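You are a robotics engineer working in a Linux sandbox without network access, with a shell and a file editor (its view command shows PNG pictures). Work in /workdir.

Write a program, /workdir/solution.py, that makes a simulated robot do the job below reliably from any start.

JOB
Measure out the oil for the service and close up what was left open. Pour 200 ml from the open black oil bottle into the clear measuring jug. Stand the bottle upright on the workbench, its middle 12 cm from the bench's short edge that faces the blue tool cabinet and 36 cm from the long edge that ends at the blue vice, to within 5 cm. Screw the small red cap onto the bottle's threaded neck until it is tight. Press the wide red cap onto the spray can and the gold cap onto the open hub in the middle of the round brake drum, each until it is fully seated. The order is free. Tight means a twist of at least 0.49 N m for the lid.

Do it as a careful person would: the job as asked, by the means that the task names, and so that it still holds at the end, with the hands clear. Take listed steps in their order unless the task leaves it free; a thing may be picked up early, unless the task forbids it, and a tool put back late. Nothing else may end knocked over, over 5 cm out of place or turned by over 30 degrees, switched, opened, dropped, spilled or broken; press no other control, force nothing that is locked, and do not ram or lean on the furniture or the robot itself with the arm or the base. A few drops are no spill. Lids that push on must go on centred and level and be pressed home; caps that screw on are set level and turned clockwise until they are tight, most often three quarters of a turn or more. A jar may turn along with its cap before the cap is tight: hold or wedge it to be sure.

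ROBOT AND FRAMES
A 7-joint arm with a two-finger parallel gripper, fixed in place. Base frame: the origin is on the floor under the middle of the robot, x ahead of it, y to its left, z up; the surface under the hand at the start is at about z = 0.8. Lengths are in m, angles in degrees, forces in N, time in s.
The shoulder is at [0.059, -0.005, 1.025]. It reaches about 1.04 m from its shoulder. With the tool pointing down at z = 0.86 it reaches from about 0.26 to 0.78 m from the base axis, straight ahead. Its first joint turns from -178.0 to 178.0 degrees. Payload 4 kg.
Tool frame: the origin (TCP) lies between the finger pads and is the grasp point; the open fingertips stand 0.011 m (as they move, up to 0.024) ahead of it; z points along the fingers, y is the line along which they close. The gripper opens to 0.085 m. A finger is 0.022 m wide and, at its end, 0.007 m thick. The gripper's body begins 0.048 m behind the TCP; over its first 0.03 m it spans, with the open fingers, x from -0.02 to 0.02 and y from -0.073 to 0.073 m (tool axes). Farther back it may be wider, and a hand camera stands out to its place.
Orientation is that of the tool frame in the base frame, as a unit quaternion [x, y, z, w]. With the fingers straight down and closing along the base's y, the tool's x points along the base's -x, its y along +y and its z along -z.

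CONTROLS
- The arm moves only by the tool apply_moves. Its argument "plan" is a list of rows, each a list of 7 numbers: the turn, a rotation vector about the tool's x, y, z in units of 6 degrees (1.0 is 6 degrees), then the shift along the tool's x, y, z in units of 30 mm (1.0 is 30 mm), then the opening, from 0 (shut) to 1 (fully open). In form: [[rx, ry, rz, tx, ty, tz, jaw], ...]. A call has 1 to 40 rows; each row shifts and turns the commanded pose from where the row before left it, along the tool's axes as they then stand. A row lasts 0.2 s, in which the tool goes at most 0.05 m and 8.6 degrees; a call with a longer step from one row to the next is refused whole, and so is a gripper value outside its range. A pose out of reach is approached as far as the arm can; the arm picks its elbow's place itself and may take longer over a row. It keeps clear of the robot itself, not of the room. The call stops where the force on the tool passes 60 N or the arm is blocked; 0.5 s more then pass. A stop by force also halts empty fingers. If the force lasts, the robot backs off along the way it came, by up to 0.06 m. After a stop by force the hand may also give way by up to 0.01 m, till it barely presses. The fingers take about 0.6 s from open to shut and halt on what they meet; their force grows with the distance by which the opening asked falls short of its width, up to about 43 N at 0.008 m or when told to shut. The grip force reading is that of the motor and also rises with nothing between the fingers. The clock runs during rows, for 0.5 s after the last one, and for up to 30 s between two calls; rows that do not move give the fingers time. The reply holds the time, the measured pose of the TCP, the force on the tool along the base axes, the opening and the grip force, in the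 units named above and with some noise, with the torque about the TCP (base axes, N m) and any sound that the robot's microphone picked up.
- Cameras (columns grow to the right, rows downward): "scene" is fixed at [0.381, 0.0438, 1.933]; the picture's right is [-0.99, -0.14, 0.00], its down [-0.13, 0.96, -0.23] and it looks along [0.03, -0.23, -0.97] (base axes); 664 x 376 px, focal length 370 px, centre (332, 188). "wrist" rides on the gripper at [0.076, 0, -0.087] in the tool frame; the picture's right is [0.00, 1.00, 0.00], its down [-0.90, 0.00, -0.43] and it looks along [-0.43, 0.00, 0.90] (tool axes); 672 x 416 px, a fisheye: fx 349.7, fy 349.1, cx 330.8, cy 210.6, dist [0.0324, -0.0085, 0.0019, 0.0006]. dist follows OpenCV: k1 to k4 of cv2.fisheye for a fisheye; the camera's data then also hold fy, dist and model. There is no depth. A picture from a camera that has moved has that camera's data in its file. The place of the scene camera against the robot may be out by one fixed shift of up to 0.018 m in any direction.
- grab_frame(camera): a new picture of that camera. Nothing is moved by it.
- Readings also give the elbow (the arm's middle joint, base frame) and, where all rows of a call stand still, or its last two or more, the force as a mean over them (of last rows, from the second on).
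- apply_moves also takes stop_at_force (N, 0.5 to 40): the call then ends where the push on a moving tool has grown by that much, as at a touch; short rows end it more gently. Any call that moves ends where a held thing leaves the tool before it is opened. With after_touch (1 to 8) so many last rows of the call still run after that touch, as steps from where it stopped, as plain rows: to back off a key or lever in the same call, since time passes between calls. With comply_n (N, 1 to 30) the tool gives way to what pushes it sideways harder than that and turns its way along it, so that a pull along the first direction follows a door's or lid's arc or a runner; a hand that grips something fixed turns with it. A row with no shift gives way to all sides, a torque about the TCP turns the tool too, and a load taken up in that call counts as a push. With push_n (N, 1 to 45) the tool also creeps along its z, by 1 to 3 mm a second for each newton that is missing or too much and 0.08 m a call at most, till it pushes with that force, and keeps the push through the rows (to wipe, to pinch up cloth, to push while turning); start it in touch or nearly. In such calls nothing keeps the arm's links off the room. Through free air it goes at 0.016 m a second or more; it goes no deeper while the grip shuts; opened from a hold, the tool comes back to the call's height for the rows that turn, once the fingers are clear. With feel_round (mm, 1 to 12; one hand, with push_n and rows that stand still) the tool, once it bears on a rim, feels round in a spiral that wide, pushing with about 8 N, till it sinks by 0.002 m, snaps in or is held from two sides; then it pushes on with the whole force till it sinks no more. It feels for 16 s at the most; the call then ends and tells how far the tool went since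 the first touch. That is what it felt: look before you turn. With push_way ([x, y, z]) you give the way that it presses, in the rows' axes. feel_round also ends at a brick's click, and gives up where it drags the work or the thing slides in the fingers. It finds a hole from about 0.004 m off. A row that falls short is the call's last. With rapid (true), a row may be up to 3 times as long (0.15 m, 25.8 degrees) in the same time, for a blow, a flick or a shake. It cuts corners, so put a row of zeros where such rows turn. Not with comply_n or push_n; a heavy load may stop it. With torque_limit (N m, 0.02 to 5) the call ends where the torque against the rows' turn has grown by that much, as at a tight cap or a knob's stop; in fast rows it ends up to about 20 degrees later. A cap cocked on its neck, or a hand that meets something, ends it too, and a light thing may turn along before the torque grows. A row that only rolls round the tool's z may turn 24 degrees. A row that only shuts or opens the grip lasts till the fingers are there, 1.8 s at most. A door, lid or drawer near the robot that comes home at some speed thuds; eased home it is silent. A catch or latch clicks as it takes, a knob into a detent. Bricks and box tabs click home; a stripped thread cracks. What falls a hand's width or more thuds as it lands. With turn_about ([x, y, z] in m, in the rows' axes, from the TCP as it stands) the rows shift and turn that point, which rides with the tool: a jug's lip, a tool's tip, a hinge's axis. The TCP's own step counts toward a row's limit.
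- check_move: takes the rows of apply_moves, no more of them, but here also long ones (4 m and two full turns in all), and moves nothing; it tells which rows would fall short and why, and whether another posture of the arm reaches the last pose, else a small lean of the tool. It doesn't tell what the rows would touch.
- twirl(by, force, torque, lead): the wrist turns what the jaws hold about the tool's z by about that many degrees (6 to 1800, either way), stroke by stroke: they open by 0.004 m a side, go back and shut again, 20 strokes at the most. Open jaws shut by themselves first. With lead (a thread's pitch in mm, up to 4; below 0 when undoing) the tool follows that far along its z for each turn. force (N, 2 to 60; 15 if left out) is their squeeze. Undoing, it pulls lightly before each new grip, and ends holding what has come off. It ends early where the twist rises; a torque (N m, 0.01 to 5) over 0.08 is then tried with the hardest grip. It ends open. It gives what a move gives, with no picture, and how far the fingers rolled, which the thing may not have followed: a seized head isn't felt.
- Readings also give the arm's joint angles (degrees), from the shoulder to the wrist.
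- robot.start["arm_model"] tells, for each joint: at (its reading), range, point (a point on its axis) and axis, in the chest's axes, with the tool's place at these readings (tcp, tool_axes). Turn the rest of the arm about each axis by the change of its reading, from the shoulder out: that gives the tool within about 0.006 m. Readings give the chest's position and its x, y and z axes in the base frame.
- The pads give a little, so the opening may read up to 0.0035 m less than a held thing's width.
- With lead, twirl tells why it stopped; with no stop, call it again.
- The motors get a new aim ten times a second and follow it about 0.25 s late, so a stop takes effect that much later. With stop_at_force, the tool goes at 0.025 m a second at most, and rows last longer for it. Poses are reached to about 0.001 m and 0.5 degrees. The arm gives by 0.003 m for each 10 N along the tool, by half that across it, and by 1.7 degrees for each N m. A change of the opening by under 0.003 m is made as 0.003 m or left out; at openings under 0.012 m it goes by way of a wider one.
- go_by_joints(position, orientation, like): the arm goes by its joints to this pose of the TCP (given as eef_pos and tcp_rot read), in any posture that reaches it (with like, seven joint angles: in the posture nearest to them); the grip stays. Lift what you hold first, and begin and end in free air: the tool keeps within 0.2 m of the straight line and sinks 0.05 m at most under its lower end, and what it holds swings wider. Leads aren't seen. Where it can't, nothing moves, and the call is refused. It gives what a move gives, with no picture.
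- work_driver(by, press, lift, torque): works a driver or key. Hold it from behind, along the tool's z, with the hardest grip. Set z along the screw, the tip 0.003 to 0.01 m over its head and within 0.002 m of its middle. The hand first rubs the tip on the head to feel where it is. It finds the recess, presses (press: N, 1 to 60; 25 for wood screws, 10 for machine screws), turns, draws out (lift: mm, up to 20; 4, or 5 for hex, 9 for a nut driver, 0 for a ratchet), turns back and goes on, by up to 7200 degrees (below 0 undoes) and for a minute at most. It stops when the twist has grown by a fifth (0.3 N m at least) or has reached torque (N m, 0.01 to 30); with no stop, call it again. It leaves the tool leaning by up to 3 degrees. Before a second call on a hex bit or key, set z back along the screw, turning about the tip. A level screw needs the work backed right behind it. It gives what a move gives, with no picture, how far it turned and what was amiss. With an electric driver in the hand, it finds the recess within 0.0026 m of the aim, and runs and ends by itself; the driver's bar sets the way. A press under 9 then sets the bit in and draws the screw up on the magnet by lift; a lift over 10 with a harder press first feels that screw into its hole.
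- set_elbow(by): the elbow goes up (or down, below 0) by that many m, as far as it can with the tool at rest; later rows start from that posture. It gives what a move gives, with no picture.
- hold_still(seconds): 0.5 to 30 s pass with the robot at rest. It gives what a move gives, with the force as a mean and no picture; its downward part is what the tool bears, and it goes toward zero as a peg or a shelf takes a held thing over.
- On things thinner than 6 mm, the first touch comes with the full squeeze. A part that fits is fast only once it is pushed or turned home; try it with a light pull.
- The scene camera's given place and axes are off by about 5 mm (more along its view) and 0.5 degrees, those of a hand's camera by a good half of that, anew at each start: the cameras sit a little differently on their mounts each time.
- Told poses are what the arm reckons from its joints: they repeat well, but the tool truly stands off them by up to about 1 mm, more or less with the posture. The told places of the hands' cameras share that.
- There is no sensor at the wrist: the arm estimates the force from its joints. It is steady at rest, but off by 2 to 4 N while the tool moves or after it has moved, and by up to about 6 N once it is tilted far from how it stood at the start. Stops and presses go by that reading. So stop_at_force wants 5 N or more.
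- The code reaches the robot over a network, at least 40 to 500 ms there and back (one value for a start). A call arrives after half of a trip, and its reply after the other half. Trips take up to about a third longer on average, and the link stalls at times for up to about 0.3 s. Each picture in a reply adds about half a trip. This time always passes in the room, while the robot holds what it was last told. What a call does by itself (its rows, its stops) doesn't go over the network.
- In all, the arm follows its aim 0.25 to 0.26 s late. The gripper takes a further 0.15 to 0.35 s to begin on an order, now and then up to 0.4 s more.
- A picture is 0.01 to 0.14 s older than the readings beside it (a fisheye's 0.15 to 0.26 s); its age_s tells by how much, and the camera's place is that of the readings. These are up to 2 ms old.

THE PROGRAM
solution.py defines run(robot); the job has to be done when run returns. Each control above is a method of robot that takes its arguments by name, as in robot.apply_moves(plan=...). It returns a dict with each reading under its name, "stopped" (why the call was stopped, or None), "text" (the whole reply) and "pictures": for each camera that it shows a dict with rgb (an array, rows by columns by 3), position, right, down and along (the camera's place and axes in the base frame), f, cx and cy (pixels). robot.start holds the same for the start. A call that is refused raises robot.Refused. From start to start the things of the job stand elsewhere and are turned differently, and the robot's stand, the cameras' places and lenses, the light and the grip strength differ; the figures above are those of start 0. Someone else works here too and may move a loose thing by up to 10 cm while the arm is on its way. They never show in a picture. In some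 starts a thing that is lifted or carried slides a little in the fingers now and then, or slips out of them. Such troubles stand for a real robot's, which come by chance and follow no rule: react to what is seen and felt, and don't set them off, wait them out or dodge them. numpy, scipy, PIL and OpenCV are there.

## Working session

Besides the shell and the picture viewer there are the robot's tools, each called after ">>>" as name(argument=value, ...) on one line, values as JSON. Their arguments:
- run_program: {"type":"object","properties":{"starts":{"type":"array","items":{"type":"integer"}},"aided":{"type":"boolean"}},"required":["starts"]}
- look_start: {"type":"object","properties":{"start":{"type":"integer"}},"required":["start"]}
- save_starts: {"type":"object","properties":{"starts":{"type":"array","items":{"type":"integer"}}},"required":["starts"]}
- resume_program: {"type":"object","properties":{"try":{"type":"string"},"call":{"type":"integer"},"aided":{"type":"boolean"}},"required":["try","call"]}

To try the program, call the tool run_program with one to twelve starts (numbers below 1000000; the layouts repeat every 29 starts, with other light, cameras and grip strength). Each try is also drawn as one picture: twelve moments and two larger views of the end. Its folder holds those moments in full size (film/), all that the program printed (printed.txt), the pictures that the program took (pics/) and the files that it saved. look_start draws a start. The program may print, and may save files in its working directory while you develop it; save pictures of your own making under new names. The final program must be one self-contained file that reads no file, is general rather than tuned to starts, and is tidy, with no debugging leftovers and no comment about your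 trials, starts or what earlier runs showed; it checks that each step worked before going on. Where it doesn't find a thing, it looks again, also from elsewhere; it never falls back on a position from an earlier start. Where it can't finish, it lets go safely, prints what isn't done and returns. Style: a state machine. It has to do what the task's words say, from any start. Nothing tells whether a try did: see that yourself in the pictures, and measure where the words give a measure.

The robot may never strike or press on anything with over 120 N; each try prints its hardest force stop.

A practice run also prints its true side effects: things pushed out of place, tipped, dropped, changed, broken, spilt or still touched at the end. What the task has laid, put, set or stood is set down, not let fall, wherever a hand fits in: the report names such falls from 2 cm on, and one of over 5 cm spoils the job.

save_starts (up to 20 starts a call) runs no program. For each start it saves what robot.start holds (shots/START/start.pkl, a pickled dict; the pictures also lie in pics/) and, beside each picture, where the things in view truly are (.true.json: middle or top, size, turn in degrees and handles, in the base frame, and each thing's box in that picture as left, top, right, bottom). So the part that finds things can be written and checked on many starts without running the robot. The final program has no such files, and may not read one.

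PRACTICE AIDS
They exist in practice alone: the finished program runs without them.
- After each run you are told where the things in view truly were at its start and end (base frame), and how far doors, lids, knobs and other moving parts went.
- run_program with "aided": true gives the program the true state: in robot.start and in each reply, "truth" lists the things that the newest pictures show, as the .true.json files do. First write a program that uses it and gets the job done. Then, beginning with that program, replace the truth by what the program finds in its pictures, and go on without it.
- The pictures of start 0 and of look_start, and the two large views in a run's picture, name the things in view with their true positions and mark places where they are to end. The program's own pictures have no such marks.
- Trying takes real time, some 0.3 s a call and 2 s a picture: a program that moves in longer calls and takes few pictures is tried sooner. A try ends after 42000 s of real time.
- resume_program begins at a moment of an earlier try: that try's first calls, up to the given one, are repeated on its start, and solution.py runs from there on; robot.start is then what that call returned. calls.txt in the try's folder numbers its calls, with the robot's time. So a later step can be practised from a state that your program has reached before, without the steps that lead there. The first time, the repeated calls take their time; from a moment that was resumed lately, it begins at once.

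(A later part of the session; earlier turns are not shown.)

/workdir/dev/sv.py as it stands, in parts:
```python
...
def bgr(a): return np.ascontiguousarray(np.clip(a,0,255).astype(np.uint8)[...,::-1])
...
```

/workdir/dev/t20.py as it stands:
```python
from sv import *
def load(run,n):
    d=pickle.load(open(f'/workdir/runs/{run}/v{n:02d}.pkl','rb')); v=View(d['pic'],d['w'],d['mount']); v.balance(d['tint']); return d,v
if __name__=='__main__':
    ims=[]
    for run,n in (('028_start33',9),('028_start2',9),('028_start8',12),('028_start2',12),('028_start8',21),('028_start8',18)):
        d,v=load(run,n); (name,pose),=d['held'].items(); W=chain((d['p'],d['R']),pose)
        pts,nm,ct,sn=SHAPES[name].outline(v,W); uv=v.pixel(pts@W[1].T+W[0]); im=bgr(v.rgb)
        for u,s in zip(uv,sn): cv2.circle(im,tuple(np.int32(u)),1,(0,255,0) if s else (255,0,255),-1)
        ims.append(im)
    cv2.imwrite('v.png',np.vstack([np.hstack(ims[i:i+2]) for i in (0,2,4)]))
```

```bash
cd /workdir/runs; for s in 9 15; do echo == $s; grep -v "      roll" 029_start$s/log.txt | cut -c1-260 | head -90; done
```

```text
== 9
   0.0 #0 survey survey (real 0)
  25.2   v06 survey {'drum': [0.582, -0.618], 'bottle': [0.537, 0.003], 'jug': [0.685, -0.128], 'can': [0.641, -0.371], 'wide cap': [0.698, -0.474], 'gold cap': [0.366, -0.522], 'small cap': [0.38, -0.368]} missed []
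  25.2 #18 choose survey (real 33)
  25.2 #18 take_cap gold cap (real 33)
  37.4   v07 spot gold cap moved 0.2 q [0.81 0.81 0.23 0.19 0.18] tilt 0 err [-2.3  1.3] true tilt 0
  42.3   v08 spot gold cap moved 1.5 q [0.95 0.95 0.1  0.12 0.17] tilt 0 err [-2.1 -0.3] true tilt 0
  49.9 TROUBLE the fingers don't hold the gold cap
  49.9 #28 recover gold cap (real 55)
  55.6 #32 survey gold cap (real 60)
  79.1   v14 survey {'drum': [0.582, -0.618], 'bottle': [0.537, 0.003], 'jug': [0.685, -0.128], 'can': [0.641, -0.371], 'wide cap': [0.698, -0.474], 'gold cap': [0.347, -0.538], 'small cap': [0.379, -0.368]} missed []
  79.1 #50 choose survey (real 85)
  79.1 #50 take_cap wide cap (real 85)
  88.6   v15 spot wide cap moved 0.6 q [1.29 1.29 0.12 0.07 0.52] tilt 0 err [-2.5 -0.2] true tilt 0
  92.0   v16 spot can moved 0.5 q [0.72 0.72 0.13 0.21 0.08] tilt 0 err [-2.1  0.6] true tilt 0
  92.0 #56 shift wide cap (real 96)
  96.8   v17 spot can moved 0.7 q [0.52 0.52 0.21 0.09 0.11] tilt 0 err [-1.7 -0. ] true tilt 0
 104.7      take ['can'] -> 9 w 0.0657 25.7 z 0.9473 lean 25
 107.7    #66 apply_moves {'stop_at_force': 7} [0.6634, -0.3371, 0.9291] F [-0.3, -1.2, -2.2] w 0.0657 stopped in row 6: the force on the tool changed by as much as was asked; the commanded pose now lies on the row's line, as far along as the tool got
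 110.8      set_down ['can'] ->  w 0.0851 0.0 z 0.9294 lean 25
 112.2 #68 take_cap wide cap (real 115)
 117.7   v18 spot wide cap moved 0.3 q [1.28 1.28 0.1  0.04 0.12] tilt 0 err [-2.3  0. ] true tilt 0
 123.2   v19 spot wide cap moved 0.5 q [1.38 1.38 0.09 0.13 0.14] tilt 0 err [-2.  -0.3] true tilt 0
 131.2      take ['wide cap'] -> 56 w 0.0604 19.5 z 0.8834 lean 25
 131.2 #79 set_cap wide cap (real 131)
 136.3   v20 refit wide cap [0.1 0.5 0.5] 0.7 w 0.0604 err [1.8 0.9 0.6] tilt 0 model 0.7
 136.3   v20 spot can moved 0.6 q [0.69 0.69 0.13 0.13 0.08] tilt 0 err [-1.8 -0.3] true tilt 0
 141.7    #87 apply_moves {'push_n': 14} [0.6626, -0.3361, 0.9637] F [0.6, -1.6, 13.9] w 0.0661 
 148.7 #90 check_cap wide cap (real 154)
 151.8   v21 spot wide cap moved 0.1 q [1.33 0.5  0.11 0.12 0.05] tilt 0 err [-1.9 -0.4] true tilt 0
 151.8 #93 press_cap wide cap (real 157)
 158.3    #97 apply_moves {'push_n': 15} [0.6613, -0.3369, 1.0009] F [1.6, -3.2, 14.4] w 0.0 heard: snap
 165.2 #100 check_cap wide cap (real 170)
 169.4   v22 spot wide cap moved 0.2 q [1.35 0.5  0.1  0.08 0.06] tilt 0 err [-2.1 -0.4] true tilt 0
 169.4 #103 choose wide cap (real 174)
 169.4 #103 take_bottle oil (real 174)
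 173.2   v23 spot bottle moved 0.7 q [1.09 1.09 1.09 1.09 0.41] tilt 0 err [-2.4 -0.8] true tilt 0
 185.1   v24 spot bottle moved 1.7 q [1.38 1.38 1.38 1.38 0.  ] tilt 0 err [-0.8 -0.4] true tilt 0
 197.7      take ['bottle', 0.02] -> 4 w 0.0555 42.2 z 0.9747 lean 62
 197.7 #115 measure oil (real 202)
 200.5   v25 refit bottle [-7.3  0.2  2.7] 0.6 w 0.0555 err [1.1 0.8 7.3] tilt 0 model 0.5
 200.5   v25 spot jug moved 1.4 q [0.42 0.41 0.24 0.22 0.19] tilt 0 err [-2.4 -0.7] true tilt 0
 200.5   v25 OIL 0.0
 200.5 #118 stand_bottle bottle (real 208)
 200.5 #118 put_down bottle (real 208)
 204.9   v26 refit bottle [-0.3  0.3  0.3] 0.1 w 0.0555 err [1.2 0.7 8. ] tilt 1 model 0.2
 207.1    #123 apply_moves {'stop_at_force': 7} [0.4015, -0.2246, 0.925] F [1.5, -4.3, -4.5] w 0.0555 stopped in row 7: the force on the tool changed by as much as was asked; the commanded pose now lies on the row's line, as far along as the tool got
 210.7      set_down ['bottle'] ->  w 0.0847 0.1 z 0.9252 lean 62
 213.5 #125 choose bottle (real 224)
 213.5 #125 take_cap small cap (real 224)
 217.5   v27 spot small cap moved 0.9 q [1.24 1.24 0.24 0.14 0.31] tilt 0 err [-1.9  0.8] true tilt 0
 222.5   v28 spot small cap moved 1.2 q [1.25 1.25 0.18 0.2  0.07] tilt 0 err [-1.9 -0.4] true tilt 0
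 230.4      take ['small cap'] -> 13 w 0.0391 43.1 z 0.8761 lean 0
 230.4 #135 set_cap small cap (real 243)
 236.8   v29 refit small cap [ 0.3  0.2 -0.8] 1.4 w 0.0391 err [ 0.2  1.4 -0.6] tilt 0 model 1.4
 236.8   v29 spot bottle moved 0.8 q [1.13 1.13 1.13 1.13 0.08] tilt 0 err [-0.6 -1.1] true tilt 0
 240.2    #142 apply_moves {'stop_at_force': 7} [0.4239, -0.2123, 1.0334] F [0.1, -2.1, 2.7] w 0.0391 stopped in row 6: the force on the tool changed by as much as was asked; the commanded pose now lies on the row's line, as far along as the tool got
 242.1 #142 run_down small cap (real 263)
 242.1    #143 apply_moves {'push_n': 18} [0.4242, -0.213, 1.0296] F [-2.5, -0.7, 15.8] w 0.0391 
 255.8 #148 wedge small cap (real 287)
 264.4   v31 spot bottle moved 4.2 q [0.86 0.86 0.86 0.86 0.36] tilt 0 err [-1.9  0.3] true tilt 0
 294.6    #170 apply_moves {'push_n': 22.0} [0.2957, -0.3886, 1.0315] F [1.9, -4.0, 13.0] w 0.0395 
 307.4      tighten [] -> True w 0.0395 42.4 z 1.0507 lean 0
 314.0    #183 apply_moves {'stop_at_force': 7} [0.4224, -0.2125, 1.0316] F [-2.2, -0.3, -5.9] w 0.0395 stopped in row 6: the force on the tool changed by as much as was asked; the commanded pose now lies on the row's line, as far along as the tool got
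 317.3      set_down ['bottle'] ->  w 0.0851 0.1 z 1.0314 lean 0
 319.7 #186 check_bottle small cap (real 393)
 325.5   v32 spot bottle moved 1.7 q [0.7  0.7  0.7  0.7  0.24] tilt 0 err [-1.6 -0.7] true tilt 0
 325.5 #190 choose small cap (real 399)
 325.5 #190 take_cap gold cap (real 399)
 334.8   v33 spot gold cap moved 0.4 q [0.91 0.91 0.22 0.14 0.22] tilt 0 err [-2.2  1.3] true tilt 0
 339.8   v34 spot gold cap moved 1.3 q [0.91 0.91 0.19 0.13 0.1 ] tilt 0 err [-1.8  0.1] true tilt 0
 347.8      take ['gold cap'] -> 56 w 0.0498 42.3 z 0.887 lean 25
 347.8 #202 set_cap gold cap (real 418)
 351.5   v35 refit gold cap [-0.5  0.7 -0.1] 0.9 w 0.0498 err [2.1 0.3 0.1] tilt 0 model 0.7
 351.5   v35 spot drum moved 0.9 q [0.9  0.9  0.06 0.05 0.07] tilt 0 err [-2.6  0.3] true tilt 0
 354.4    #208 apply_moves {'stop_at_force': 7} [0.5844, -0.6195, 0.8984] F [0.3, -1.3, 0.9] w 0.0498 stopped in row 4: the force on the tool changed by as much as was asked; the commanded pose now lies on the row's line, as far along as the tool got
 356.1    #209 apply_moves {'push_n': 24} [0.5839, -0.6191, 0.8968] F [2.8, -3.2, 22.3] w 0.0498 heard: snap
 362.2    SHORT [ -2.2   2.7 -28. ] 2.4 [-53.0, 61.5, 2.5, 27.8, -13.0, 67.7, 24.3] , 24.3]|elbow: [0.278, -0.299, 1.2249]|joints allow a turn about the tool's z of: [200.0, -160.0]|chest position: [-0.0001, 0.0, 1.0247]|chest axes: [[1.0, 0.0, 0.0], [0.0, 1.0
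 363.2 #212 check_cap gold cap (real 440)
 367.4   v36 spot gold cap moved 1.2 q [1.05 0.19 0.18 0.18 0.17] tilt 0 err [-3.1  1.4] true tilt 0
 367.4 #215 choose gold cap (real 444)
 367.4 #215 finish gold cap (real 444)
 369.1 end: calls 216 real 445 s cpu 29 todo [] failures {'gold cap': 1}
== 15
   0.0 #0 survey survey (real 0)
  22.6   v06 survey {'drum': [-0.011, -0.85], 'bottle': [0.366, -0.421], 'jug': [0.493, -0.599], 'can': [0.266, -0.736], 'wide cap': [0.259, -0.831], 'gold cap': [-0.01, -0.63], 'small cap': [0.109, -0.531]} missed []
  22.6 #18 choose survey (real 29)
  22.6 #18 take_cap gold cap (real 29)
  34.4   v07 spot gold cap moved 1.2 q [1.07 1.07 0.27 0.21 0.21] tilt 0 err [-0.7  0.5] true tilt 0
  39.0   v08 spot gold cap moved 0.6 q [1.05 1.05 0.12 0.16 0.18] tilt 0 err [-1.3  0.5] true tilt 0
  46.3      take ['gold cap'] -> 77 w 0.0493 36.2 z 0.8868 lean 35
  46.3 #28 set_cap gold cap (real 49)
  49.7   v09 refit gold cap [-2.   1.3  2.8] 1.1 w 0.0493 err [ 0.4 -0.3  1.3] tilt 1 model 1.2
  49.7   v09 spot drum moved 1.1 q [0.91 0.91 0.08 0.09 0.03] tilt 0 err [-0.6  0.6] true tilt 0
  54.2    #35 apply_moves {'push_n': 24} [-0.0106, -0.8459, 0.8984] F [1.9, -1.7, 23.3] w 0.0493 heard: snap
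  60.0    SHORT [  0.4   2.7 -28.2] 2.2 [-95.0, 58.9, 4.3, 37.7, -9.6, 49.7, 9.2] , 9.2]|elbow: [0.024, -0.3589, 1.2418]|joints allow a turn about the tool's z of: [200.0, -180.0]|chest position: [0.0, -0.0001, 1.0248]|chest axes: [[1.0, 0.0, 0.0], [0.0, 1.0, 
  61.0 #38 check_cap gold cap (real 68)
  64.2   v10 spot gold cap moved 0.5 q [1.19 0.26 0.24 0.22 0.18] tilt 0 err [-0.3  1.1] true tilt 0
  64.2 #41 choose gold cap (real 72)
  64.2 #41 take_cap wide cap (real 72)
  67.9   v11 spot wide cap moved 1.2 q [1.33 1.33 0.07 0.14 0.16] tilt 0 err [-1.1  0.2] true tilt 0
  71.8   v12 spot can moved 0.8 q [0.71 0.71 0.25 0.12 0.2 ] tilt 0 err [-1.   0.3] true tilt 0
  71.8 #47 shift wide cap (real 79)
  76.5   v13 spot can moved 0.7 q [0.58 0.58 0.13 0.13 0.12] tilt 0 err [-0.7 -0.3] true tilt 0
  84.5      take ['can'] -> 7 w 0.066 21.6 z 0.9459 lean 25
  84.5    #55 apply_moves {} [0.284, -0.7055, 0.951] F [0.6, -0.3, 1.0] w 0.0598 stopped in row 7: the held thing left the tool; the commanded pose is now the measured one
  87.5 TROUBLE a move fell short: stopped in row 7: the held thing left the tool; the commanded pose is now the measured one
  87.5 TROUBLE a move fell short: stopped in row 7: the held thing left the tool; the commanded pose is now the measured one
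  87.5 #55 recover wide cap (real 94)
  92.8 #59 survey wide cap (real 98)
 116.0   v19 survey {'bottle': [0.366, -0.421], 'jug': [0.493, -0.599], 'can': [0.281, -0.712], 'wide cap': [0.259, -0.831], 'small cap': [0.109, -0.531]} missed []
 116.0 #78 choose survey (real 121)
 116.0 #78 take_bottle oil (real 121)
 125.5   v20 spot bottle moved 0.3 q [1.13 1.13 1.12 1.13 0.31] tilt 0 err [-0.5 -0.7] true tilt 0
 131.5   v21 spot bottle moved 0.4 q [1.45 1.45 1.45 1.45 0.  ] tilt 0 err [-0.7 -1.1] true tilt 0
 143.7      take ['bottle', 0.02] -> 4 w 0.0558 35.7 z 0.9752 lean 62
 143.7 #89 measure oil (real 147)
 146.0   v22 refit bottle [-1.3  0.7  0.1] 0.7 w 0.0558 err [0.9 1.  1.6] tilt 0 model 0.5
 146.0   v22 spot jug moved 1.3 q [0.42 0.42 0.2  0.19 0.17] tilt 0 err [-1.1  0.1] true tilt 0
 146.0   v22 OIL 0.0
 146.0 #92 stand_bottle bottle (real 151)
 146.0 #92 put_down bottle (real 151)
 149.4   v23 refit bottle [ 0.1  0.3 -0.5] 0.3 w 0.0558 err [1.9 0.4 0.6] tilt 0 model 0.3
 151.5    #97 apply_moves {'stop_at_force': 7} [0.2247, -0.445, 0.9259] F [0.6, 0.7, -5.2] w 0.0558 stopped in row 6: the force on the tool changed by as much as was asked; the commanded pose now lies on the row's line, as far along as the tool got
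 154.5      set_down ['bottle'] ->  w 0.0853 0.1 z 0.9261 lean 62
 157.3 #99 choose bottle (real 167)
 157.3 #99 take_cap small cap (real 167)
 160.7   v24 spot small cap moved 0.9 q [1.33 1.33 0.26 0.22 0.23] tilt 0 err [-1.6 -0.5] true tilt 0
 165.6   v25 spot small cap moved 1.1 q [1.21 1.21 0.2  0.1  0.15] tilt 0 err [-0.9 -1.3] true tilt 0
 173.3      take ['small cap'] -> 10 w 0.0391 36.5 z 0.8759 lean 0
 173.3 #109 set_cap small cap (real 182)
 181.0   v26 refit small cap [-1.   0.6  0.3] 2.0 w 0.0391 err [-0.3  2.3  0.5] tilt 0 model 1.9
 181.0   v26 spot bottle moved 2.2 q [1.01 1.01 1.01 0.29 1.01] tilt 0 err [ 1.  -1.3] true tilt 0
 183.6    #116 apply_moves {'stop_at_force': 7} [0.2497, -0.4533, 1.0485] F [-0.5, 1.0, 1.0] w 0.0391 stopped in row 4: the force on the tool changed by as much as was asked; the commanded pose now lies on the row's line, as far along as the tool got
 185.0    #117 apply_moves {'push_n': 10, 'feel_round': 6} [0.2489, -0.4549, 1.0327] F [0.7, 0.7, 2.4] w 0.0391 the tool went since the first touch: [-0.0006, -0.0014, -0.0158]|stopped in row 5: it sank and bears again, or is held from two sides; the commanded
 190.3 #117 run_down small cap (real 210)
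 190.3    #118 apply_moves {'push_n': 18} [0.2451, -0.4575, 1.0303] F [-2.5, 1.4, 18.9] w 0.0391 
 190.3    MOVED bottle [0.249, -0.454, 0.912] (t=185.0) -> [0.24, -0.459, 0.912] yaw 119.0 tilt 2
 203.7 #123 wedge small cap (real 234)
 212.0   v28 spot bottle moved 5.6 q [0.85 0.85 0.85 0.38 0.32] tilt 0 err [-0.5  0.4] true tilt 0
 242.8    #146 apply_moves {'push_n': 20.24} [0.0339, -0.4867, 1.0318] F [-1.8, -2.6, 13.2] w 0.0391 
 272.3      tighten [] -> True w 0.0394 36.7 z 1.0505 lean 1
 281.4    #176 apply_moves {'stop_at_force': 7} [0.2362, -0.461, 1.0326] F [-0.7, -0.3, -5.8] w 0.0391 stopped in row 6: the force on the tool changed by as much as was asked; the commanded pose now lies on the row's line, as far along as the tool got
 284.6      set_down ['bottle'] ->  w 0.0853 0.1 z 1.0333 lean 0
 287.0 #179 check_bottle small cap (real 404)
 292.4   v29 spot bottle moved 13.3 q [0.4  0.62 0.62 0.62 0.43] tilt 0 err [-0.  -1.9] true tilt 0
 292.4 #183 choose small cap (real 409)
 292.4 #183 take_cap wide cap (real 409)
 297.9   v30 spot wide cap moved 1.0 q [1.34 1.34 0.13 1.34 0.16] tilt 0 err [-1.2  0.4] true tilt 0
 297.9 #187 fetch_cap wide cap (real 414)
 297.9 TROUBLE the hand can't get at the wide cap
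 297.9 #187 recover wide cap (real 417)
 306.5 #191 survey wide cap (real 422)
 329.1   v36 survey {'bottle': [0.234, -0.472], 'jug': [0.493, -0.599], 'can': [0.281, -0.712], 'wide cap': [0.259, -0.831]} missed []
 329.1 #209 choose survey (real 445)
 329.1 #209 take_cap wide cap (real 445)
 336.2   v37 spot wide cap moved 1.1 q [1.36 1.36 0.12 0.02 0.14] tilt 0 err [-1.   0.4] true tilt 0
 336.2 #212 fetch_cap wide cap (real 452)
 336.2 TROUBLE the hand can't get at the wide cap
 336.2 #212 recover wide cap (real 455)
 345.4 #216 survey wide cap (real 461)
 367.2   v43 survey {'bottle': [0.234, -0.472], 'jug': [0.493, -0.599], 'can': [0.281, -0.712], 'wide cap': [0.26, -0.831]} missed []
 367.2 #234 choose survey (real 484)
 367.2 #234 take_cap wide cap (real 484)
 374.5   v44 spot wide cap moved 0.7 q [1.35 1.35 0.1  0.02 0.15] tilt 0 err [-1.  -0.1] true tilt 0
 374.5 #237 fetch_cap wide cap (real 490)
 374.5 TROUBLE the hand can't get at the wide cap
 374.5 #237 recover wide cap (real 493)
 382.9 #241 survey wide cap (real 498)
 404.8   v50 survey {'bottle': [0.234, -0.473], 'jug': [0.493, -0.599], 'can': [0.281, -0.712], 'wide cap': [0.259, -0.831]} missed []
 404.8 #259 choose survey (real 521)
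 404.8 #259 take_cap wide cap (real 521)
 412.2   v51 spot wide cap moved 1.0 q [1.35 1.35 0.1  0.04 0.13] tilt 0 err [-0.8  0.3] true tilt 0
 412.2 #262 fetch_cap wide cap (real 526)
```

```bash
cd /workdir/runs; for s in 23; do echo == $s; grep -v "      roll" 029_start$s/log.txt | cut -c1-230 | head -110; done; sed -n 20,32p 029_start9/calls.txt | cut -c1-300
```

```text
== 23
   0.0 #0 survey survey (real 0)
  27.3   v06 survey {'drum': [0.806, -0.001], 'bottle': [0.374, 0.316], 'jug': [0.403, 0.447], 'can': [0.629, 0.366], 'wide cap': [0.83, 0.26], 'gold cap': [0.629, -0.009], 'small cap': [0.53, 0.11]} missed []
  27.3 #18 choose survey (real 34)
  27.3 #18 take_cap gold cap (real 34)
  39.9   v07 spot gold cap moved 0.8 q [1.05 1.05 0.2  0.17 0.19] tilt 0 err [-1.2 -0.1] true tilt 0
  45.4   v08 spot gold cap moved 0.8 q [1.17 1.17 0.18 0.09 0.09] tilt 0 err [-0.6 -0.6] true tilt 0
  53.2      take ['gold cap'] -> 35 w 0.0495 33.0 z 0.8856 lean 15
  53.2 #28 set_cap gold cap (real 58)
  58.1   v09 refit gold cap [-0.1  0.   0.4] 0.4 w 0.0495 err [0.5 0.8 0. ] tilt 0 model 0.3
  58.1   v09 spot drum moved 1.0 q [1.02 1.02 0.1  0.07 0.06] tilt 0 err [-1.1 -0.6] true tilt 0
  60.9    #35 apply_moves {'stop_at_force': 7} [0.8076, -0.0018, 0.9028] F [1.7, 1.2, 2.4] w 0.0488 stopped in row 4: the force on the tool changed by as much as was asked; the commanded pose now lies on the row's line, as far alo
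  62.5    #36 apply_moves {'push_n': 10, 'feel_round': 6} [0.8079, -0.0005, 0.903] F [-1.4, -10.9, 9.1] w 0.0488 the tool went since the first touch: [0.0003, 0.0014, 0.0]
  79.7 TROUBLE the gold cap does not go onto its seat
  79.7 #36 recover gold cap (real 106)
  84.3 #40 put_down gold cap (real 113)
  89.8    #43 apply_moves {'stop_at_force': 7} [0.6268, 0.0478, 0.8466] F [1.3, -1.4, 1.0] w 0.0469 stopped in row 4: the force on the tool changed by as much as was asked; the commanded pose now lies on the row's line, as far alo
  92.8      set_down ['gold cap'] ->  w 0.0851 0.0 z 0.8465 lean 15
  99.1 #48 survey gold cap (real 127)
 121.0   v15 survey {'drum': [0.806, -0.001], 'bottle': [0.373, 0.316], 'jug': [0.402, 0.449], 'can': [0.629, 0.366], 'wide cap': [0.83, 0.26], 'gold cap': [0.627, 0.051], 'small cap': [0.529, 0.11]} missed []
 121.0 #66 choose survey (real 153)
 121.0 #66 take_cap wide cap (real 153)
 130.2   v16 spot wide cap moved 0.4 q [1.27 1.27 0.14 0.04 0.15] tilt 0 err [-0.5 -0.5] true tilt 0
 135.4   v17 spot wide cap moved 0.6 q [1.4  1.4  0.06 0.11 0.13] tilt 0 err [-0.3 -1.1] true tilt 0
 142.2    #76 apply_moves {} [0.8319, 0.2587, 0.8841] F [0.8, -0.3, -1.2] w 0.0564 stopped in row 4: the held thing left the tool; the commanded pose is now the measured one
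 144.1 TROUBLE a move fell short: stopped in row 4: the held thing left the tool; the commanded pose is now the measured one
 144.1 #76 recover wide cap (real 173)
 149.6 #80 survey wide cap (real 177)
 175.1   v23 survey {'drum': [0.806, -0.001], 'bottle': [0.373, 0.316], 'jug': [0.403, 0.449], 'can': [0.629, 0.366], 'wide cap': [0.882, 0.272], 'gold cap': [0.627, 0.05], 'small cap': [0.53, 0.11]} missed []
 175.1 #99 choose survey (real 204)
 175.1 #99 take_bottle oil (real 204)
 185.1   v24 spot bottle moved 0.8 q [1.09 1.09 1.09 1.09 0.36] tilt 0 err [ 0.  -0.3] true tilt 0
 198.8   v25 spot bottle moved 2.0 q [1.35 1.35 1.35 0.22 1.35] tilt 0 err [-1.9  0. ] true tilt 0
 212.1      take ['bottle', 0.02] -> 2 w 0.0554 35.0 z 0.9746 lean 70
 212.1 #114 measure oil (real 237)
 225.7   v26 refit bottle [-40.1   0.9  -7.6] 3.0 w 0.0502 err [  8.2   6.9 -20.1] tilt 14 model 2.7
 225.7   v26 spot jug moved 0.9 q [0.49 0.5  0.18 0.2  0.24] tilt 0 err [-1.3  0.9] true tilt 0
 225.7   v26 OIL 0.0
 225.7 #120 stand_bottle bottle (real 268)
 225.7 #120 put_down bottle (real 268)
 235.7   v27 refit bottle [-18.7  -1.4  29.3] 7.5 w 0.0472 err [-6.5 -2.1  2. ] tilt 12 model 7.5
 238.7   v28 refit bottle [-3.   0.6  5.5] 1.2 w 0.0472 err [-15.3   1.5   4.5] tilt 9 model 1.1
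 240.8    #130 apply_moves {'stop_at_force': 7} [0.4133, 0.2596, 0.9898] F [0.0, 2.5, -6.3] w 0.0472 stopped in row 6: the force on the tool changed by as much as was asked; the commanded pose now lies on the row's line, as far al
 243.9      set_down ['bottle'] ->  w 0.0851 0.0 z 0.9899 lean 76
 246.7 #132 choose bottle (real 297)
 246.7 #132 take_cap small cap (real 297)
 258.0   v29 spot small cap moved 0.3 q [1.19 1.19 0.28 0.27 0.18] tilt 0 err [-0.3  0.4] true tilt 0
 258.0   v29 spot bottle moved 32.3 q [0.15 1.29 1.27 1.29 0.43] tilt 0 err [-0.7 -0.3] true tilt 0
 263.5   v30 spot small cap moved 1.4 q [1.24 1.24 0.35 0.07 0.13] tilt 0 err [ 0.2 -1. ] true tilt 0
 271.2      take ['small cap'] -> 17 w 0.0396 35.1 z 0.876 lean 0
 271.2 #145 set_cap small cap (real 318)
 278.0   v31 refit small cap [-0.7  0.9 -0.1] 1.7 w 0.0396 err [-1.1 -1.  -0.5] tilt 0 model 1.4
 278.0   v31 spot bottle moved 0.8 q [1.37 1.37 1.37 1.37 0.28] tilt 0 err [ 0.1 -0.3] true tilt 0
 280.7    #152 apply_moves {'stop_at_force': 7} [0.42, 0.2532, 1.0334] F [-0.2, 1.2, 3.9] w 0.0396 stopped in row 6: the force on the tool changed by as much as was asked; the commanded pose now lies on the row's line, as far alon
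 282.8 #152 run_down small cap (real 335)
 282.8    #153 apply_moves {'push_n': 18} [0.4212, 0.2528, 1.0288] F [1.6, 0.2, 17.8] w 0.0399 
 296.5 #158 wedge small cap (real 357)
 304.1   v33 spot bottle moved 1.8 q [0.77 0.77 0.77 0.38 0.33] tilt 0 err [-1.1 -0.6] true tilt 0
 334.4    #179 apply_moves {'push_n': 18.975} [0.4858, 0.0358, 1.0313] F [1.3, 0.5, 11.1] w 0.0396 
 365.2      tighten [] -> True w 0.0399 34.9 z 1.0531 lean 1
 373.3    #209 apply_moves {'stop_at_force': 7} [0.4513, 0.2522, 1.0328] F [-1.4, 1.1, -8.4] w 0.0396 stopped in row 6: the force on the tool changed by as much as was asked; the commanded pose now lies on the row's line, as far a
 376.6      set_down ['bottle'] ->  w 0.0848 0.1 z 1.0329 lean 0
 379.1 #212 check_bottle small cap (real 508)
 385.1   v34 spot bottle moved 20.2 q [0.2  0.75 0.75 0.39 0.75] tilt 0 err [0.1 0.4] true tilt 0
 385.1 #215 choose small cap (real 513)
 385.1 #215 take_cap gold cap (real 513)
 389.0   v35 spot gold cap moved 0.6 q [1.09 1.09 0.19 0.28 0.18] tilt 0 err [-1.5 -0. ] true tilt 0
 394.3   v36 spot gold cap moved 0.9 q [1.11 1.11 0.15 0.21 0.12] tilt 0 err [-0.6 -0.2] true tilt 0
 402.0      take ['gold cap'] -> 35 w 0.0495 33.7 z 0.8854 lean 15
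 402.0 #225 set_cap gold cap (real 528)
 407.2   v37 refit gold cap [-2.   0.4  5.2] 0.4 w 0.0492 err [ 1.   0.9 -0.1] tilt 1 model 0.6
 407.2   v37 spot drum moved 1.0 q [1.01 1.01 0.01 0.07 0.06] tilt 0 err [-1.  -0.6] true tilt 0
 410.2    #232 apply_moves {'stop_at_force': 7} [0.808, -0.0017, 0.9016] F [-0.3, 0.3, 2.1] w 0.0492 stopped in row 4: the force on the tool changed by as much as was asked; the commanded pose now lies on the row's line, as far al
 412.0    #233 apply_moves {'push_n': 24} [0.807, -0.002, 0.8988] F [3.4, -0.2, 22.4] w 0.0492 heard: snap
 419.1 #236 check_cap gold cap (real 552)
 423.7   v38 spot gold cap moved 1.0 q [1.16 0.19 0.27 0.15 0.23] tilt 0 err [-1.9 -0.2] true tilt 0
 423.7 #239 choose gold cap (real 556)
 423.7 #239 take_cap wide cap (real 556)
 427.8   v39 spot wide cap moved None q [0.67 0.67 0.26 0.14 0.16] tilt 0 err [6.7 2.3] true tilt 90
 433.6   v40 spot wide cap moved None q [0.7  0.7  0.17 0.21 0.18] tilt 0 err [6.7 2.3] true tilt 90
 441.2   v41 spot wide cap moved 6.1 q [0.72 0.72 0.29 0.2  0.18] tilt 0 err [1.  0.2] true tilt 90
 445.4   v42 spot wide cap moved None q [0.44 0.46 0.2  0.16 0.2 ] tilt 0 err [1.  0.2] true tilt 90
 449.5   v43 spot wide cap moved None q [0.68 0.68 0.29 0.13 0.18] tilt 0 err [1.  0.2] true tilt 90
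 454.6   v44 spot wide cap moved 1.7 q [0.72 0.72 0.16 0.1  0.2 ] tilt 0 err [-0.1  1.4] true tilt 90
 459.1   v45 spot wide cap moved None q [0.47 0.47 0.21 0.28 0.17] tilt 0 err [-0.1  1.4] true tilt 90
 464.4   v46 spot wide cap moved None q [0.7  0.7  0.29 0.14 0.16] tilt 0 err [-0.1  1.4] true tilt 90
 469.6   v47 spot wide cap moved 0.4 q [0.72 0.72 0.15 0.11 0.18] tilt 0 err [-0.1  1.8] true tilt 90
 474.0   v48 spot wide cap moved None q [0.47 0.47 0.21 0.26 0.16] tilt 0 err [-0.1  1.8] true tilt 90
 479.4   v49 spot wide cap moved None q [0.69 0.69 0.26 0.14 0.18] tilt 0 err [-0.1  1.8] true tilt 90
 484.5   v50 spot wide cap moved 2.1 q [0.72 0.72 0.14 0.1  0.2 ] tilt 0 err [1.9 1.2] true tilt 90
 488.2   v51 spot wide cap moved None q [0.45 0.48 0.23 0.25 0.16] tilt 0 err [1.9 1.2] true tilt 90
 492.8   v52 spot wide cap moved None q [0.68 0.68 0.27 0.13 0.16] tilt 0 err [1.9 1.2] true tilt 90
 498.0   v53 spot wide cap moved 0.8 q [0.73 0.73 0.15 0.11 0.19] tilt 0 err [1.2 0.8] true tilt 90
 498.0 TROUBLE the wide cap does not stay in place
 498.0 #284 recover wide cap (real 613)
 504.0 #288 survey wide cap (real 616)
 528.6   v59 survey {'bottle': [0.446, 0.271], 'jug': [0.402, 0.449], 'can': [0.63, 0.366], 'wide cap': [0.881, 0.273]} missed []
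 528.6 #306 choose survey (real 637)
 528.6 #306 take_cap wide cap (real 637)
 536.6   v60 spot wide cap moved None q [0.69 0.69 0.27 0.14 0.15] tilt 0 err [6.4 2.6] true tilt 90
 541.8   v61 spot wide cap moved 6.6 q [0.72 0.72 0.16 0.09 0.18] tilt 0 err [-0.1  1.8] true tilt 90
 545.9   v62 spot wide cap moved None q [0.49 0.49 0.22 0.27 0.17] tilt 0 err [-0.1  1.8] true tilt 90
 550.5   v63 spot wide cap moved 2.1 q [0.7  0.7  0.28 0.12 0.18] tilt 0 err [1.9 1.1] true tilt 90
 555.2   v64 spot wide cap moved None q [0.45 0.46 0.23 0.18 0.19] tilt 0 err [1.9 1.1] true tilt 90
 559.8   v65 spot wide cap moved None q [0.68 0.68 0.28 0.15 0.17] tilt 0 err [1.9 1.1] true tilt 90
 564.9   v66 spot wide cap moved 1.1 q [0.71 0.71 0.16 0.11 0.18] tilt 0 err [0.8 1.2] true tilt 90
 569.3   v67 spot wide cap moved None q [0.45 0.46 0.21 0.26 0.16] tilt 0 err [0.8 1.2] true tilt 90
 573.9   v68 spot wide cap moved 1.4 q [0.7  0.7  0.28 0.12 0.19] tilt 0 err [2.2 1.2] true tilt 90
 577.9   v69 spot wide cap moved None q [0.45 0.47 0.21 0.17 0.17] tilt 0 err [2.2 1.2] true tilt 90
 582.5   v70 spot wide cap moved None q [0.7  0.7  0.27 0.13 0.17] tilt 0 err [2.2 1.2] true tilt 90
 587.6   v71 spot wide cap moved 1.4 q [0.72 0.72 0.16 0.11 0.16] tilt 0 err [3.5 1.2] true tilt 90
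20 37.4 s hold_still
21 37.5 s grab_frame
22 41.2 s go_by_joints
23 42.3 s hold_still
24 42.5 s grab_frame
25 43.5 s apply_moves
26 46.3 s apply_moves
27 48.4 s apply_moves
28 49.9 s apply_moves
29 51.0 s hold_still
30 52.6 s apply_moves
31 54.0 s apply_moves
32 55.6 s apply_moves
```

```bash
cd /workdir/dev; sed -n 110,135p ../runs/029_start23/calls.txt; cat > show.py <<'EOF'
from t20 import *
ims=[]
for a in sys.argv[1:]:
    run,n=a.split(':'); d,v=load(run,int(n)); im=bgr(v.rgb)
    cv2.putText(im,a,(4,16),0,0.5,(0,255,255),1); ims.append(im)
while len(ims)%2: ims.append(ims[0]*0)
cv2.imwrite('v.png',np.vstack([np.hstack(ims[i:i+2]) for i in range(0,len(ims),2)]))
EOF
python3 show.py 029_start23:25 029_start23:26 029_start23:27 029_start23:28 029_start23:39 029_start23:42
```

```text
110 200.1 s apply_moves
111 206.6 s apply_moves
112 208.2 s apply_moves
113 210.1 s apply_moves
114 212.1 s apply_moves
115 215.5 s apply_moves
116 220.2 s apply_moves
117 222.1 s go_by_joints
118 224.5 s go_by_joints
119 225.7 s hold_still
120 225.8 s grab_frame
121 228.7 s go_by_joints
122 230.9 s go_by_joints
123 234.5 s go_by_joints
124 235.7 s hold_still
125 235.8 s grab_frame
126 237.6 s go_by_joints
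127 238.7 s hold_still
128 238.9 s grab_frame
129 240.8 s apply_moves
130 242.6 s apply_moves
131 243.9 s apply_moves
132 246.7 s apply_moves
133 249.3 s go_by_joints
134 251.8 s go_by_joints
135 254.3 s go_by_joints
```

View /workdir/dev/v.png

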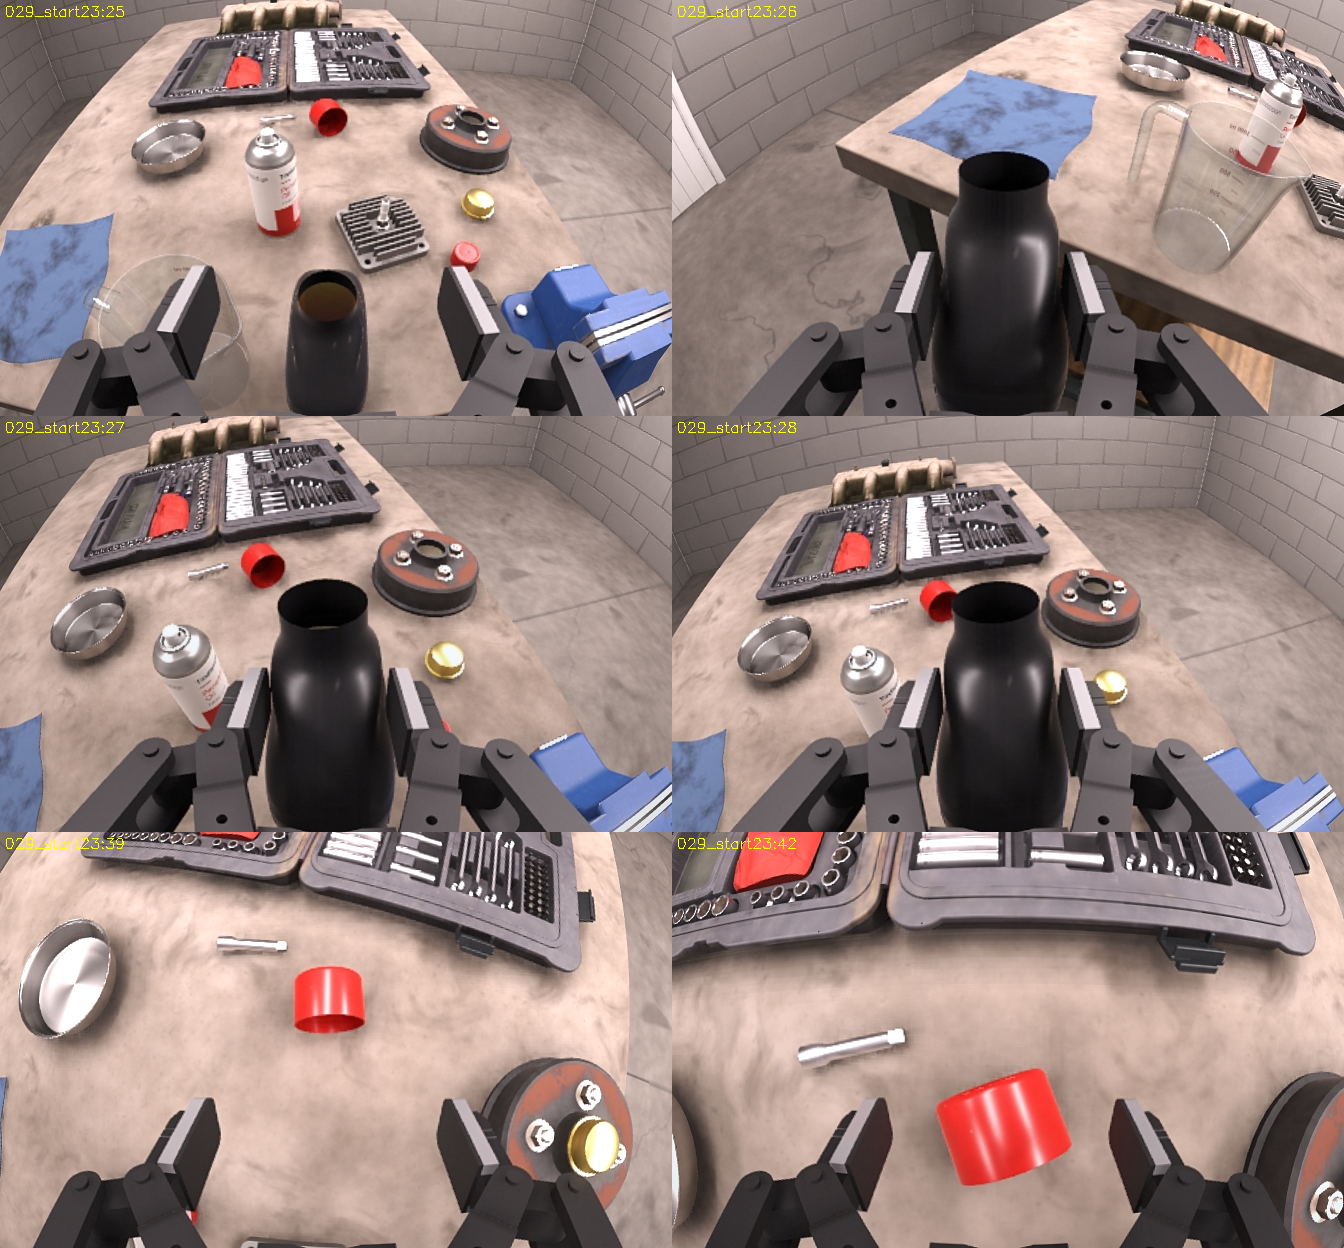

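```bash
cd /workdir/runs; for s in 0 1 9 12 15 23; do echo == $s; grep -E "      roll|tighten|push_n.: [12][0-9.]*\} .*w 0.039" 029_start$s/log.txt | awk '{ if ($2=="roll") printf "%s/%s ", $9, $NF; else print "\n" $0}' | tr -d ']' | cut -c1-700; done; for s in 0 1 12; do echo == $s; grep -E "refit|MOVED|TROUBLE|SHORT|spot bottle" 029_start$s/log.txt | cut -c1-150; done
```

```text
== 0

 236.8    #127 apply_moves {'push_n': 18} [0.2836, -0.2131, 1.03 F [-5.2, 5.4, 20.1 w 0.0396 
-0.05/60.0 -0.07/60.0 -0.04/59.0 0.08/59.0 0.03/60.0 -0.15/60.0 -0.05/60.0 -0.08/60.0 -0.11/60.0 -0.1/60.0 -0.06/60.0 -0.01/60.0 
 286.9    #155 apply_moves {'push_n': 22.0} [0.1564, -0.3902, 1.0314 F [4.4, -1.9, 14.2 w 0.0392 
0.27/59.0 0.36/58.0 0.36/57.0 0.46/55.0 0.5/54.0 0.6/53.0 0.63/52.0 0.45/51.0 0.52/50.0 0.66/49.0 0.58/48.0 0.55/48.0 0.73/48.0 
 305.8      tighten [ -> True w 0.0396 42.6 z 1.0514 lean 0
== 1

 244.9    #131 apply_moves {'push_n': 18} [0.4494, -0.3516, 1.0302 F [-0.3, 0.3, 17.8 w 0.0393 
-0.13/-51.0 -0.12/-51.0 -0.07/-50.0 -0.02/-51.0 -0.04/-51.0 -0.05/-50.0 -0.03/-50.0 -0.03/-50.0 -0.07/-51.0 -0.02/-51.0 -0.17/-50.0 -0.17/-51.0 
 299.0    #159 apply_moves {'push_n': 21.01} [0.2342, -0.3866, 1.0315 F [-0.9, -2.8, 14.3 w 0.0393 
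0.28/-51.0 0.6/-51.0 0.47/-51.0 0.5/-53.0 0.49/-53.0 0.61/-55.0 0.37/-55.0 0.47/-55.0 0.43/-55.0 0.4/-56.0 0.32/-56.0 0.43/-56.0 0.22/-56.0 0.32/-56.0 0.29/-56.0 0.18/-56.0 0.33/-56.0 0.51/-57.0 0.55/-58.0 0.69/-59.0 0.67/-61.0 0.55/-61.0 
 329.6      tighten [ -> True w 0.0393 37.9 z 1.0515 lean 1
== 9

 242.1    #143 apply_moves {'push_n': 18} [0.4242, -0.213, 1.0296 F [-2.5, -0.7, 15.8 w 0.0391 
0.01/-69.0 0.08/-69.0 0.09/-70.0 0.09/-70.0 0.13/-69.0 0.13/-70.0 -0.04/-69.0 0.01/-70.0 0.03/-69.0 0.02/-70.0 0.01/-70.0 -0.06/-70.0 
 294.6    #170 apply_moves {'push_n': 22.0} [0.2957, -0.3886, 1.0315 F [1.9, -4.0, 13.0 w 0.0395 
0.49/-69.0 0.52/-70.0 0.62/-72.0 0.8/-73.0 0.77/-75.0 0.72/-75.0 0.8/-75.0 
 307.4      tighten [ -> True w 0.0395 42.4 z 1.0507 lean 0
== 12

 235.9    #129 apply_moves {'push_n': 18} [0.4492, 0.1487, 1.0291 F [-1.8, -0.7, 18.0 w 0.0392 
0.06/-51.0 0.0/-52.0 -0.08/-51.0 -0.03/-52.0 0.06/-52.0 0.08/-52.0 -0.05/-51.0 0.01/-51.0 0.18/-52.0 0.07/-51.0 0.07/-51.0 0.05/-51.0 
 287.9    #155 apply_moves {'push_n': 19.085000000000004} [0.4861, -0.0663, 1.0333 F [2.2, 0.5, 11.4 w 0.0392 
0.34/-52.0 0.29/-52.0 0.32/-54.0 0.52/-56.0 0.72/-58.0 0.59/-58.0 0.7/-60.0 0.49/-60.0 0.76/-61.0 0.59/-62.0 0.46/-62.0 0.62/-61.0 0.61/-61.0 0.52/-61.0 0.63/-61.0 0.55/-61.0 0.33/-61.0 0.47/-61.0 0.44/-61.0 0.79/-62.0 0.62/-63.0 0.49/-63.0 0.56/-63.0 0.69/-63.0 
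 319.6      tighten [ -> True w 0.0397 35.1 z 1.0534 lean 1
== 15

 190.3    #118 apply_moves {'push_n': 18} [0.2451, -0.4575, 1.0303 F [-2.5, 1.4, 18.9 w 0.0391 
-0.23/-52.0 -0.1/-52.0 -0.15/-52.0 -0.14/-52.0 0.06/-52.0 -0.14/-52.0 -0.06/-52.0 -0.09/-52.0 -0.17/-52.0 -0.1/-52.0 -0.01/-52.0 -0.03/-52.0 
 242.8    #146 apply_moves {'push_n': 20.24} [0.0339, -0.4867, 1.0318 F [-1.8, -2.6, 13.2 w 0.0391 
0.14/-54.0 0.21/-55.0 0.18/-56.0 0.27/-58.0 0.43/-60.0 0.54/-62.0 0.61/-63.0 0.43/-63.0 0.53/-64.0 0.43/-64.0 0.37/-65.0 0.39/-65.0 0.45/-64.0 0.63/-65.0 0.53/-65.0 0.54/-65.0 0.29/-65.0 0.27/-65.0 0.32/-65.0 0.3/-65.0 0.19/-64.0 0.47/-65.0 0.52/-67.0 0.61/-66.0 
 272.3      tighten [ -> True w 0.0394 36.7 z 1.0505 lean 1
== 23

 282.8    #153 apply_moves {'push_n': 18} [0.4212, 0.2528, 1.0288 F [1.6, 0.2, 17.8 w 0.0399 
-0.04/35.0 0.07/35.0 -0.01/35.0 0.04/35.0 0.03/35.0 -0.01/35.0 -0.02/35.0 0.03/35.0 0.05/35.0 0.06/35.0 -0.09/35.0 0.04/35.0 
 334.4    #179 apply_moves {'push_n': 18.975} [0.4858, 0.0358, 1.0313 F [1.3, 0.5, 11.1 w 0.0396 
0.22/35.0 0.42/34.0 0.47/32.0 0.47/31.0 0.44/31.0 0.45/30.0 0.46/29.0 0.44/29.0 0.61/29.0 0.36/29.0 0.44/28.0 0.41/29.0 0.43/28.0 0.36/29.0 0.44/28.0 0.28/28.0 0.29/28.0 0.68/27.0 0.67/25.0 0.72/25.0 0.59/24.0 0.64/25.0 0.58/24.0 0.55/25.0 
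 365.2      tighten [ -> True w 0.0399 34.9 z 1.0531 lean 1
== 0
  56.7   v09 refit gold cap [ 0.3  0.8 -0.4] 0.3 w 0.0496 err [ 1.2  0.8 -0.2] tilt 0 model 0.4
  97.0   v13 refit wide cap [ 1.   0.8 -0.8] 1.0 w 0.0601 err [ 0.2  1.8 -0.6] tilt 0 model 0.9
 119.5   v15 spot bottle moved 0.6 q [1.05 1.05 1.05 1.05 1.05] tilt 0 err [ 1.  -0.5] true tilt 0
 127.3   v16 spot bottle moved 1.4 q [0.84 0.84 0.36 0.84 0.09] tilt 0 err [-0.4 -0.4] true tilt 0
 151.7   v17 spot bottle moved 1.0 q [1.11 1.1  1.1  1.11 0.39] tilt 0 err [ 0.5 -0. ] true tilt 0
 158.4   v18 spot bottle moved 0.5 q [1.3  1.3  1.3  1.3  0.13] tilt 0 err [ 0.1 -0.4] true tilt 0
 173.5   v19 refit bottle [-1.   1.4 -1.4] 0.2 w 0.0552 err [ 1.4 -0.3  0.7] tilt 0 model 0.2
 177.6   v20 refit bottle [-0.1 -0.  -0.2] 0.1 w 0.0552 err [ 0.6 -1.3 -0.1] tilt 1 model 0.3
 232.1   v23 refit small cap [-0.7  1.3  1.8] 2.4 w 0.0396 err [-1.5  1.8  2.1] tilt 0 model 2.6
 232.1   v23 spot bottle moved 2.3 q [1.21 1.21 1.21 1.21 0.53] tilt 0 err [ 0.2 -0.8] true tilt 0
 256.7   v25 spot bottle moved 2.4 q [0.76 0.77 0.76 0.39 0.76] tilt 0 err [ 0.5 -1.3] true tilt 0
 323.4   v26 spot bottle moved 4.0 q [0.77 0.77 0.76 0.41 0.76] tilt 0 err [-1.2  1.1] true tilt 0
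== 1
  60.8   v09 refit gold cap [-0.4  0.4 -0.1] 0.8 w 0.0496 err [ 0.4  0.5 -0.4] tilt 0 model 0.6
 101.2   v13 refit wide cap [ 0.5  0.4 -0.6] 1.0 w 0.0605 err [-0.3  0.8 -0.5] tilt 0 model 1.1
 132.9    SHORT [ -3.    2.4 -27.2] 2.2 [-46.7, 47.0, 0.6, 39.1, -4.8, 79.6, 17.0] .0]|elbow: [0.2671, -0.2278, 1.3121]|joints allow a turn about the 
 144.0   v16 spot bottle moved 0.2 q [1.07 1.07 1.07 1.07 0.22] tilt 0 err [0.9 0.1] true tilt 0
 151.3   v17 spot bottle moved 0.8 q [1.18 1.18 1.18 0.39 1.18] tilt 0 err [ 0.1 -0. ] true tilt 0
 171.8   v18 spot bottle moved 2.3 q [1.03 1.03 1.03 0.38 0.27] tilt 0 err [ 0.6 -0.3] true tilt 0
 183.7   v19 spot bottle moved 0.9 q [1.34 1.34 1.34 1.34 0.  ] tilt 0 err [-0.1 -0.9] true tilt 0
 200.0   v20 refit bottle [1.4 0.3 1.6] 1.1 w 0.0556 err [-2.4  0.2  0.1] tilt 0 model 0.7
 203.6   v21 refit bottle [ 0.2  0.3 -0.8] 0.5 w 0.0556 err [-1.8  0.1 -0.7] tilt 1 model 0.6
 239.9   v24 refit small cap [-1.1  0.4 -0.2] 1.2 w 0.0393 err [-0.6  1.3 -0.5] tilt 0 model 1.3
 239.9   v24 spot bottle moved 1.0 q [1.02 1.02 1.02 0.37 1.02] tilt 0 err [ 0.5 -0.9] true tilt 0
 268.0   v26 spot bottle moved 0.8 q [0.81 0.81 0.25 0.81 0.81] tilt 0 err [ 1. -1.] true tilt 0
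 350.0   v27 spot bottle moved 12.5 q [0.5  0.63 0.24 0.63 0.63] tilt 0 err [ 1.  -0.5] true tilt 0
== 12
  60.3   v09 refit gold cap [-0.2  1.2  0.3] 0.4 w 0.0496 err [ 0.5  0.8 -0.3] tilt 0 model 0.3
  71.7    SHORT [ -3.5  -0.4 -26.6] 2.1 [0.5, 60.5, -0.8, 30.5, 0.7, 63.6, 0.2] 3.6, 0.2]|elbow: [0.426, -0.0019, 1.2319]|joints allow a turn about th
  91.5    SHORT [ -4.   -0.2 -30.7] 2.5 [0.7, 59.4, -0.2, 32.9, 0.4, 62.6, -0.7] .7]|elbow: [0.422, -0.0011, 1.2389]|joints allow a turn about the too
 122.4   v14 refit wide cap [ 1.  1. -0.] 0.7 w 0.0608 err [-0.1  0.7 -0.9] tilt 0 model 0.7
 152.8    SHORT [ -4.   -1.1 -29. ] 2.9 [19.7, 42.7, 0.2, 56.3, 3.3, 46.2, -6.0] 6.0]|elbow: [0.3301, 0.091, 1.3341]|joints allow a turn about the too
 163.1   v17 spot bottle moved 0.6 q [1.05 1.05 1.05 0.43 1.05] tilt 0 err [-0.4 -0.7] true tilt 0
 176.2   v18 spot bottle moved 2.0 q [1.39 1.39 1.39 0.13 1.39] tilt 0 err [0.6 1. ] true tilt 0
 192.6   v19 refit bottle [0.6 1.5 0.8] 1.2 w 0.0557 err [-1.3 -1.5  0.1] tilt 0 model 1.1
 196.2   v20 refit bottle [-0.   0.1  0.3] 0.1 w 0.0557 err [-2.  -1.5  0.1] tilt 1 model 0.1
 230.7   v23 refit small cap [ 0.1  0.6 -0.5] 1.9 w 0.0392 err [-0.5 -0.9 -1. ] tilt 0 model 1.7
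 230.7   v23 spot bottle moved 2.5 q [0.97 0.97 0.97 0.29 0.97] tilt 0 err [0.3 0.8] true tilt 0
 257.7   v25 spot bottle moved 1.0 q [0.87 0.87 0.87 0.87 0.88] tilt 0 err [ 0.3 -0.4] true tilt 0
 337.9   v26 spot bottle moved 14.5 q [0.36 0.62 0.62 0.62 0.41] tilt 0 err [-1.  -0.4] true tilt 0
```

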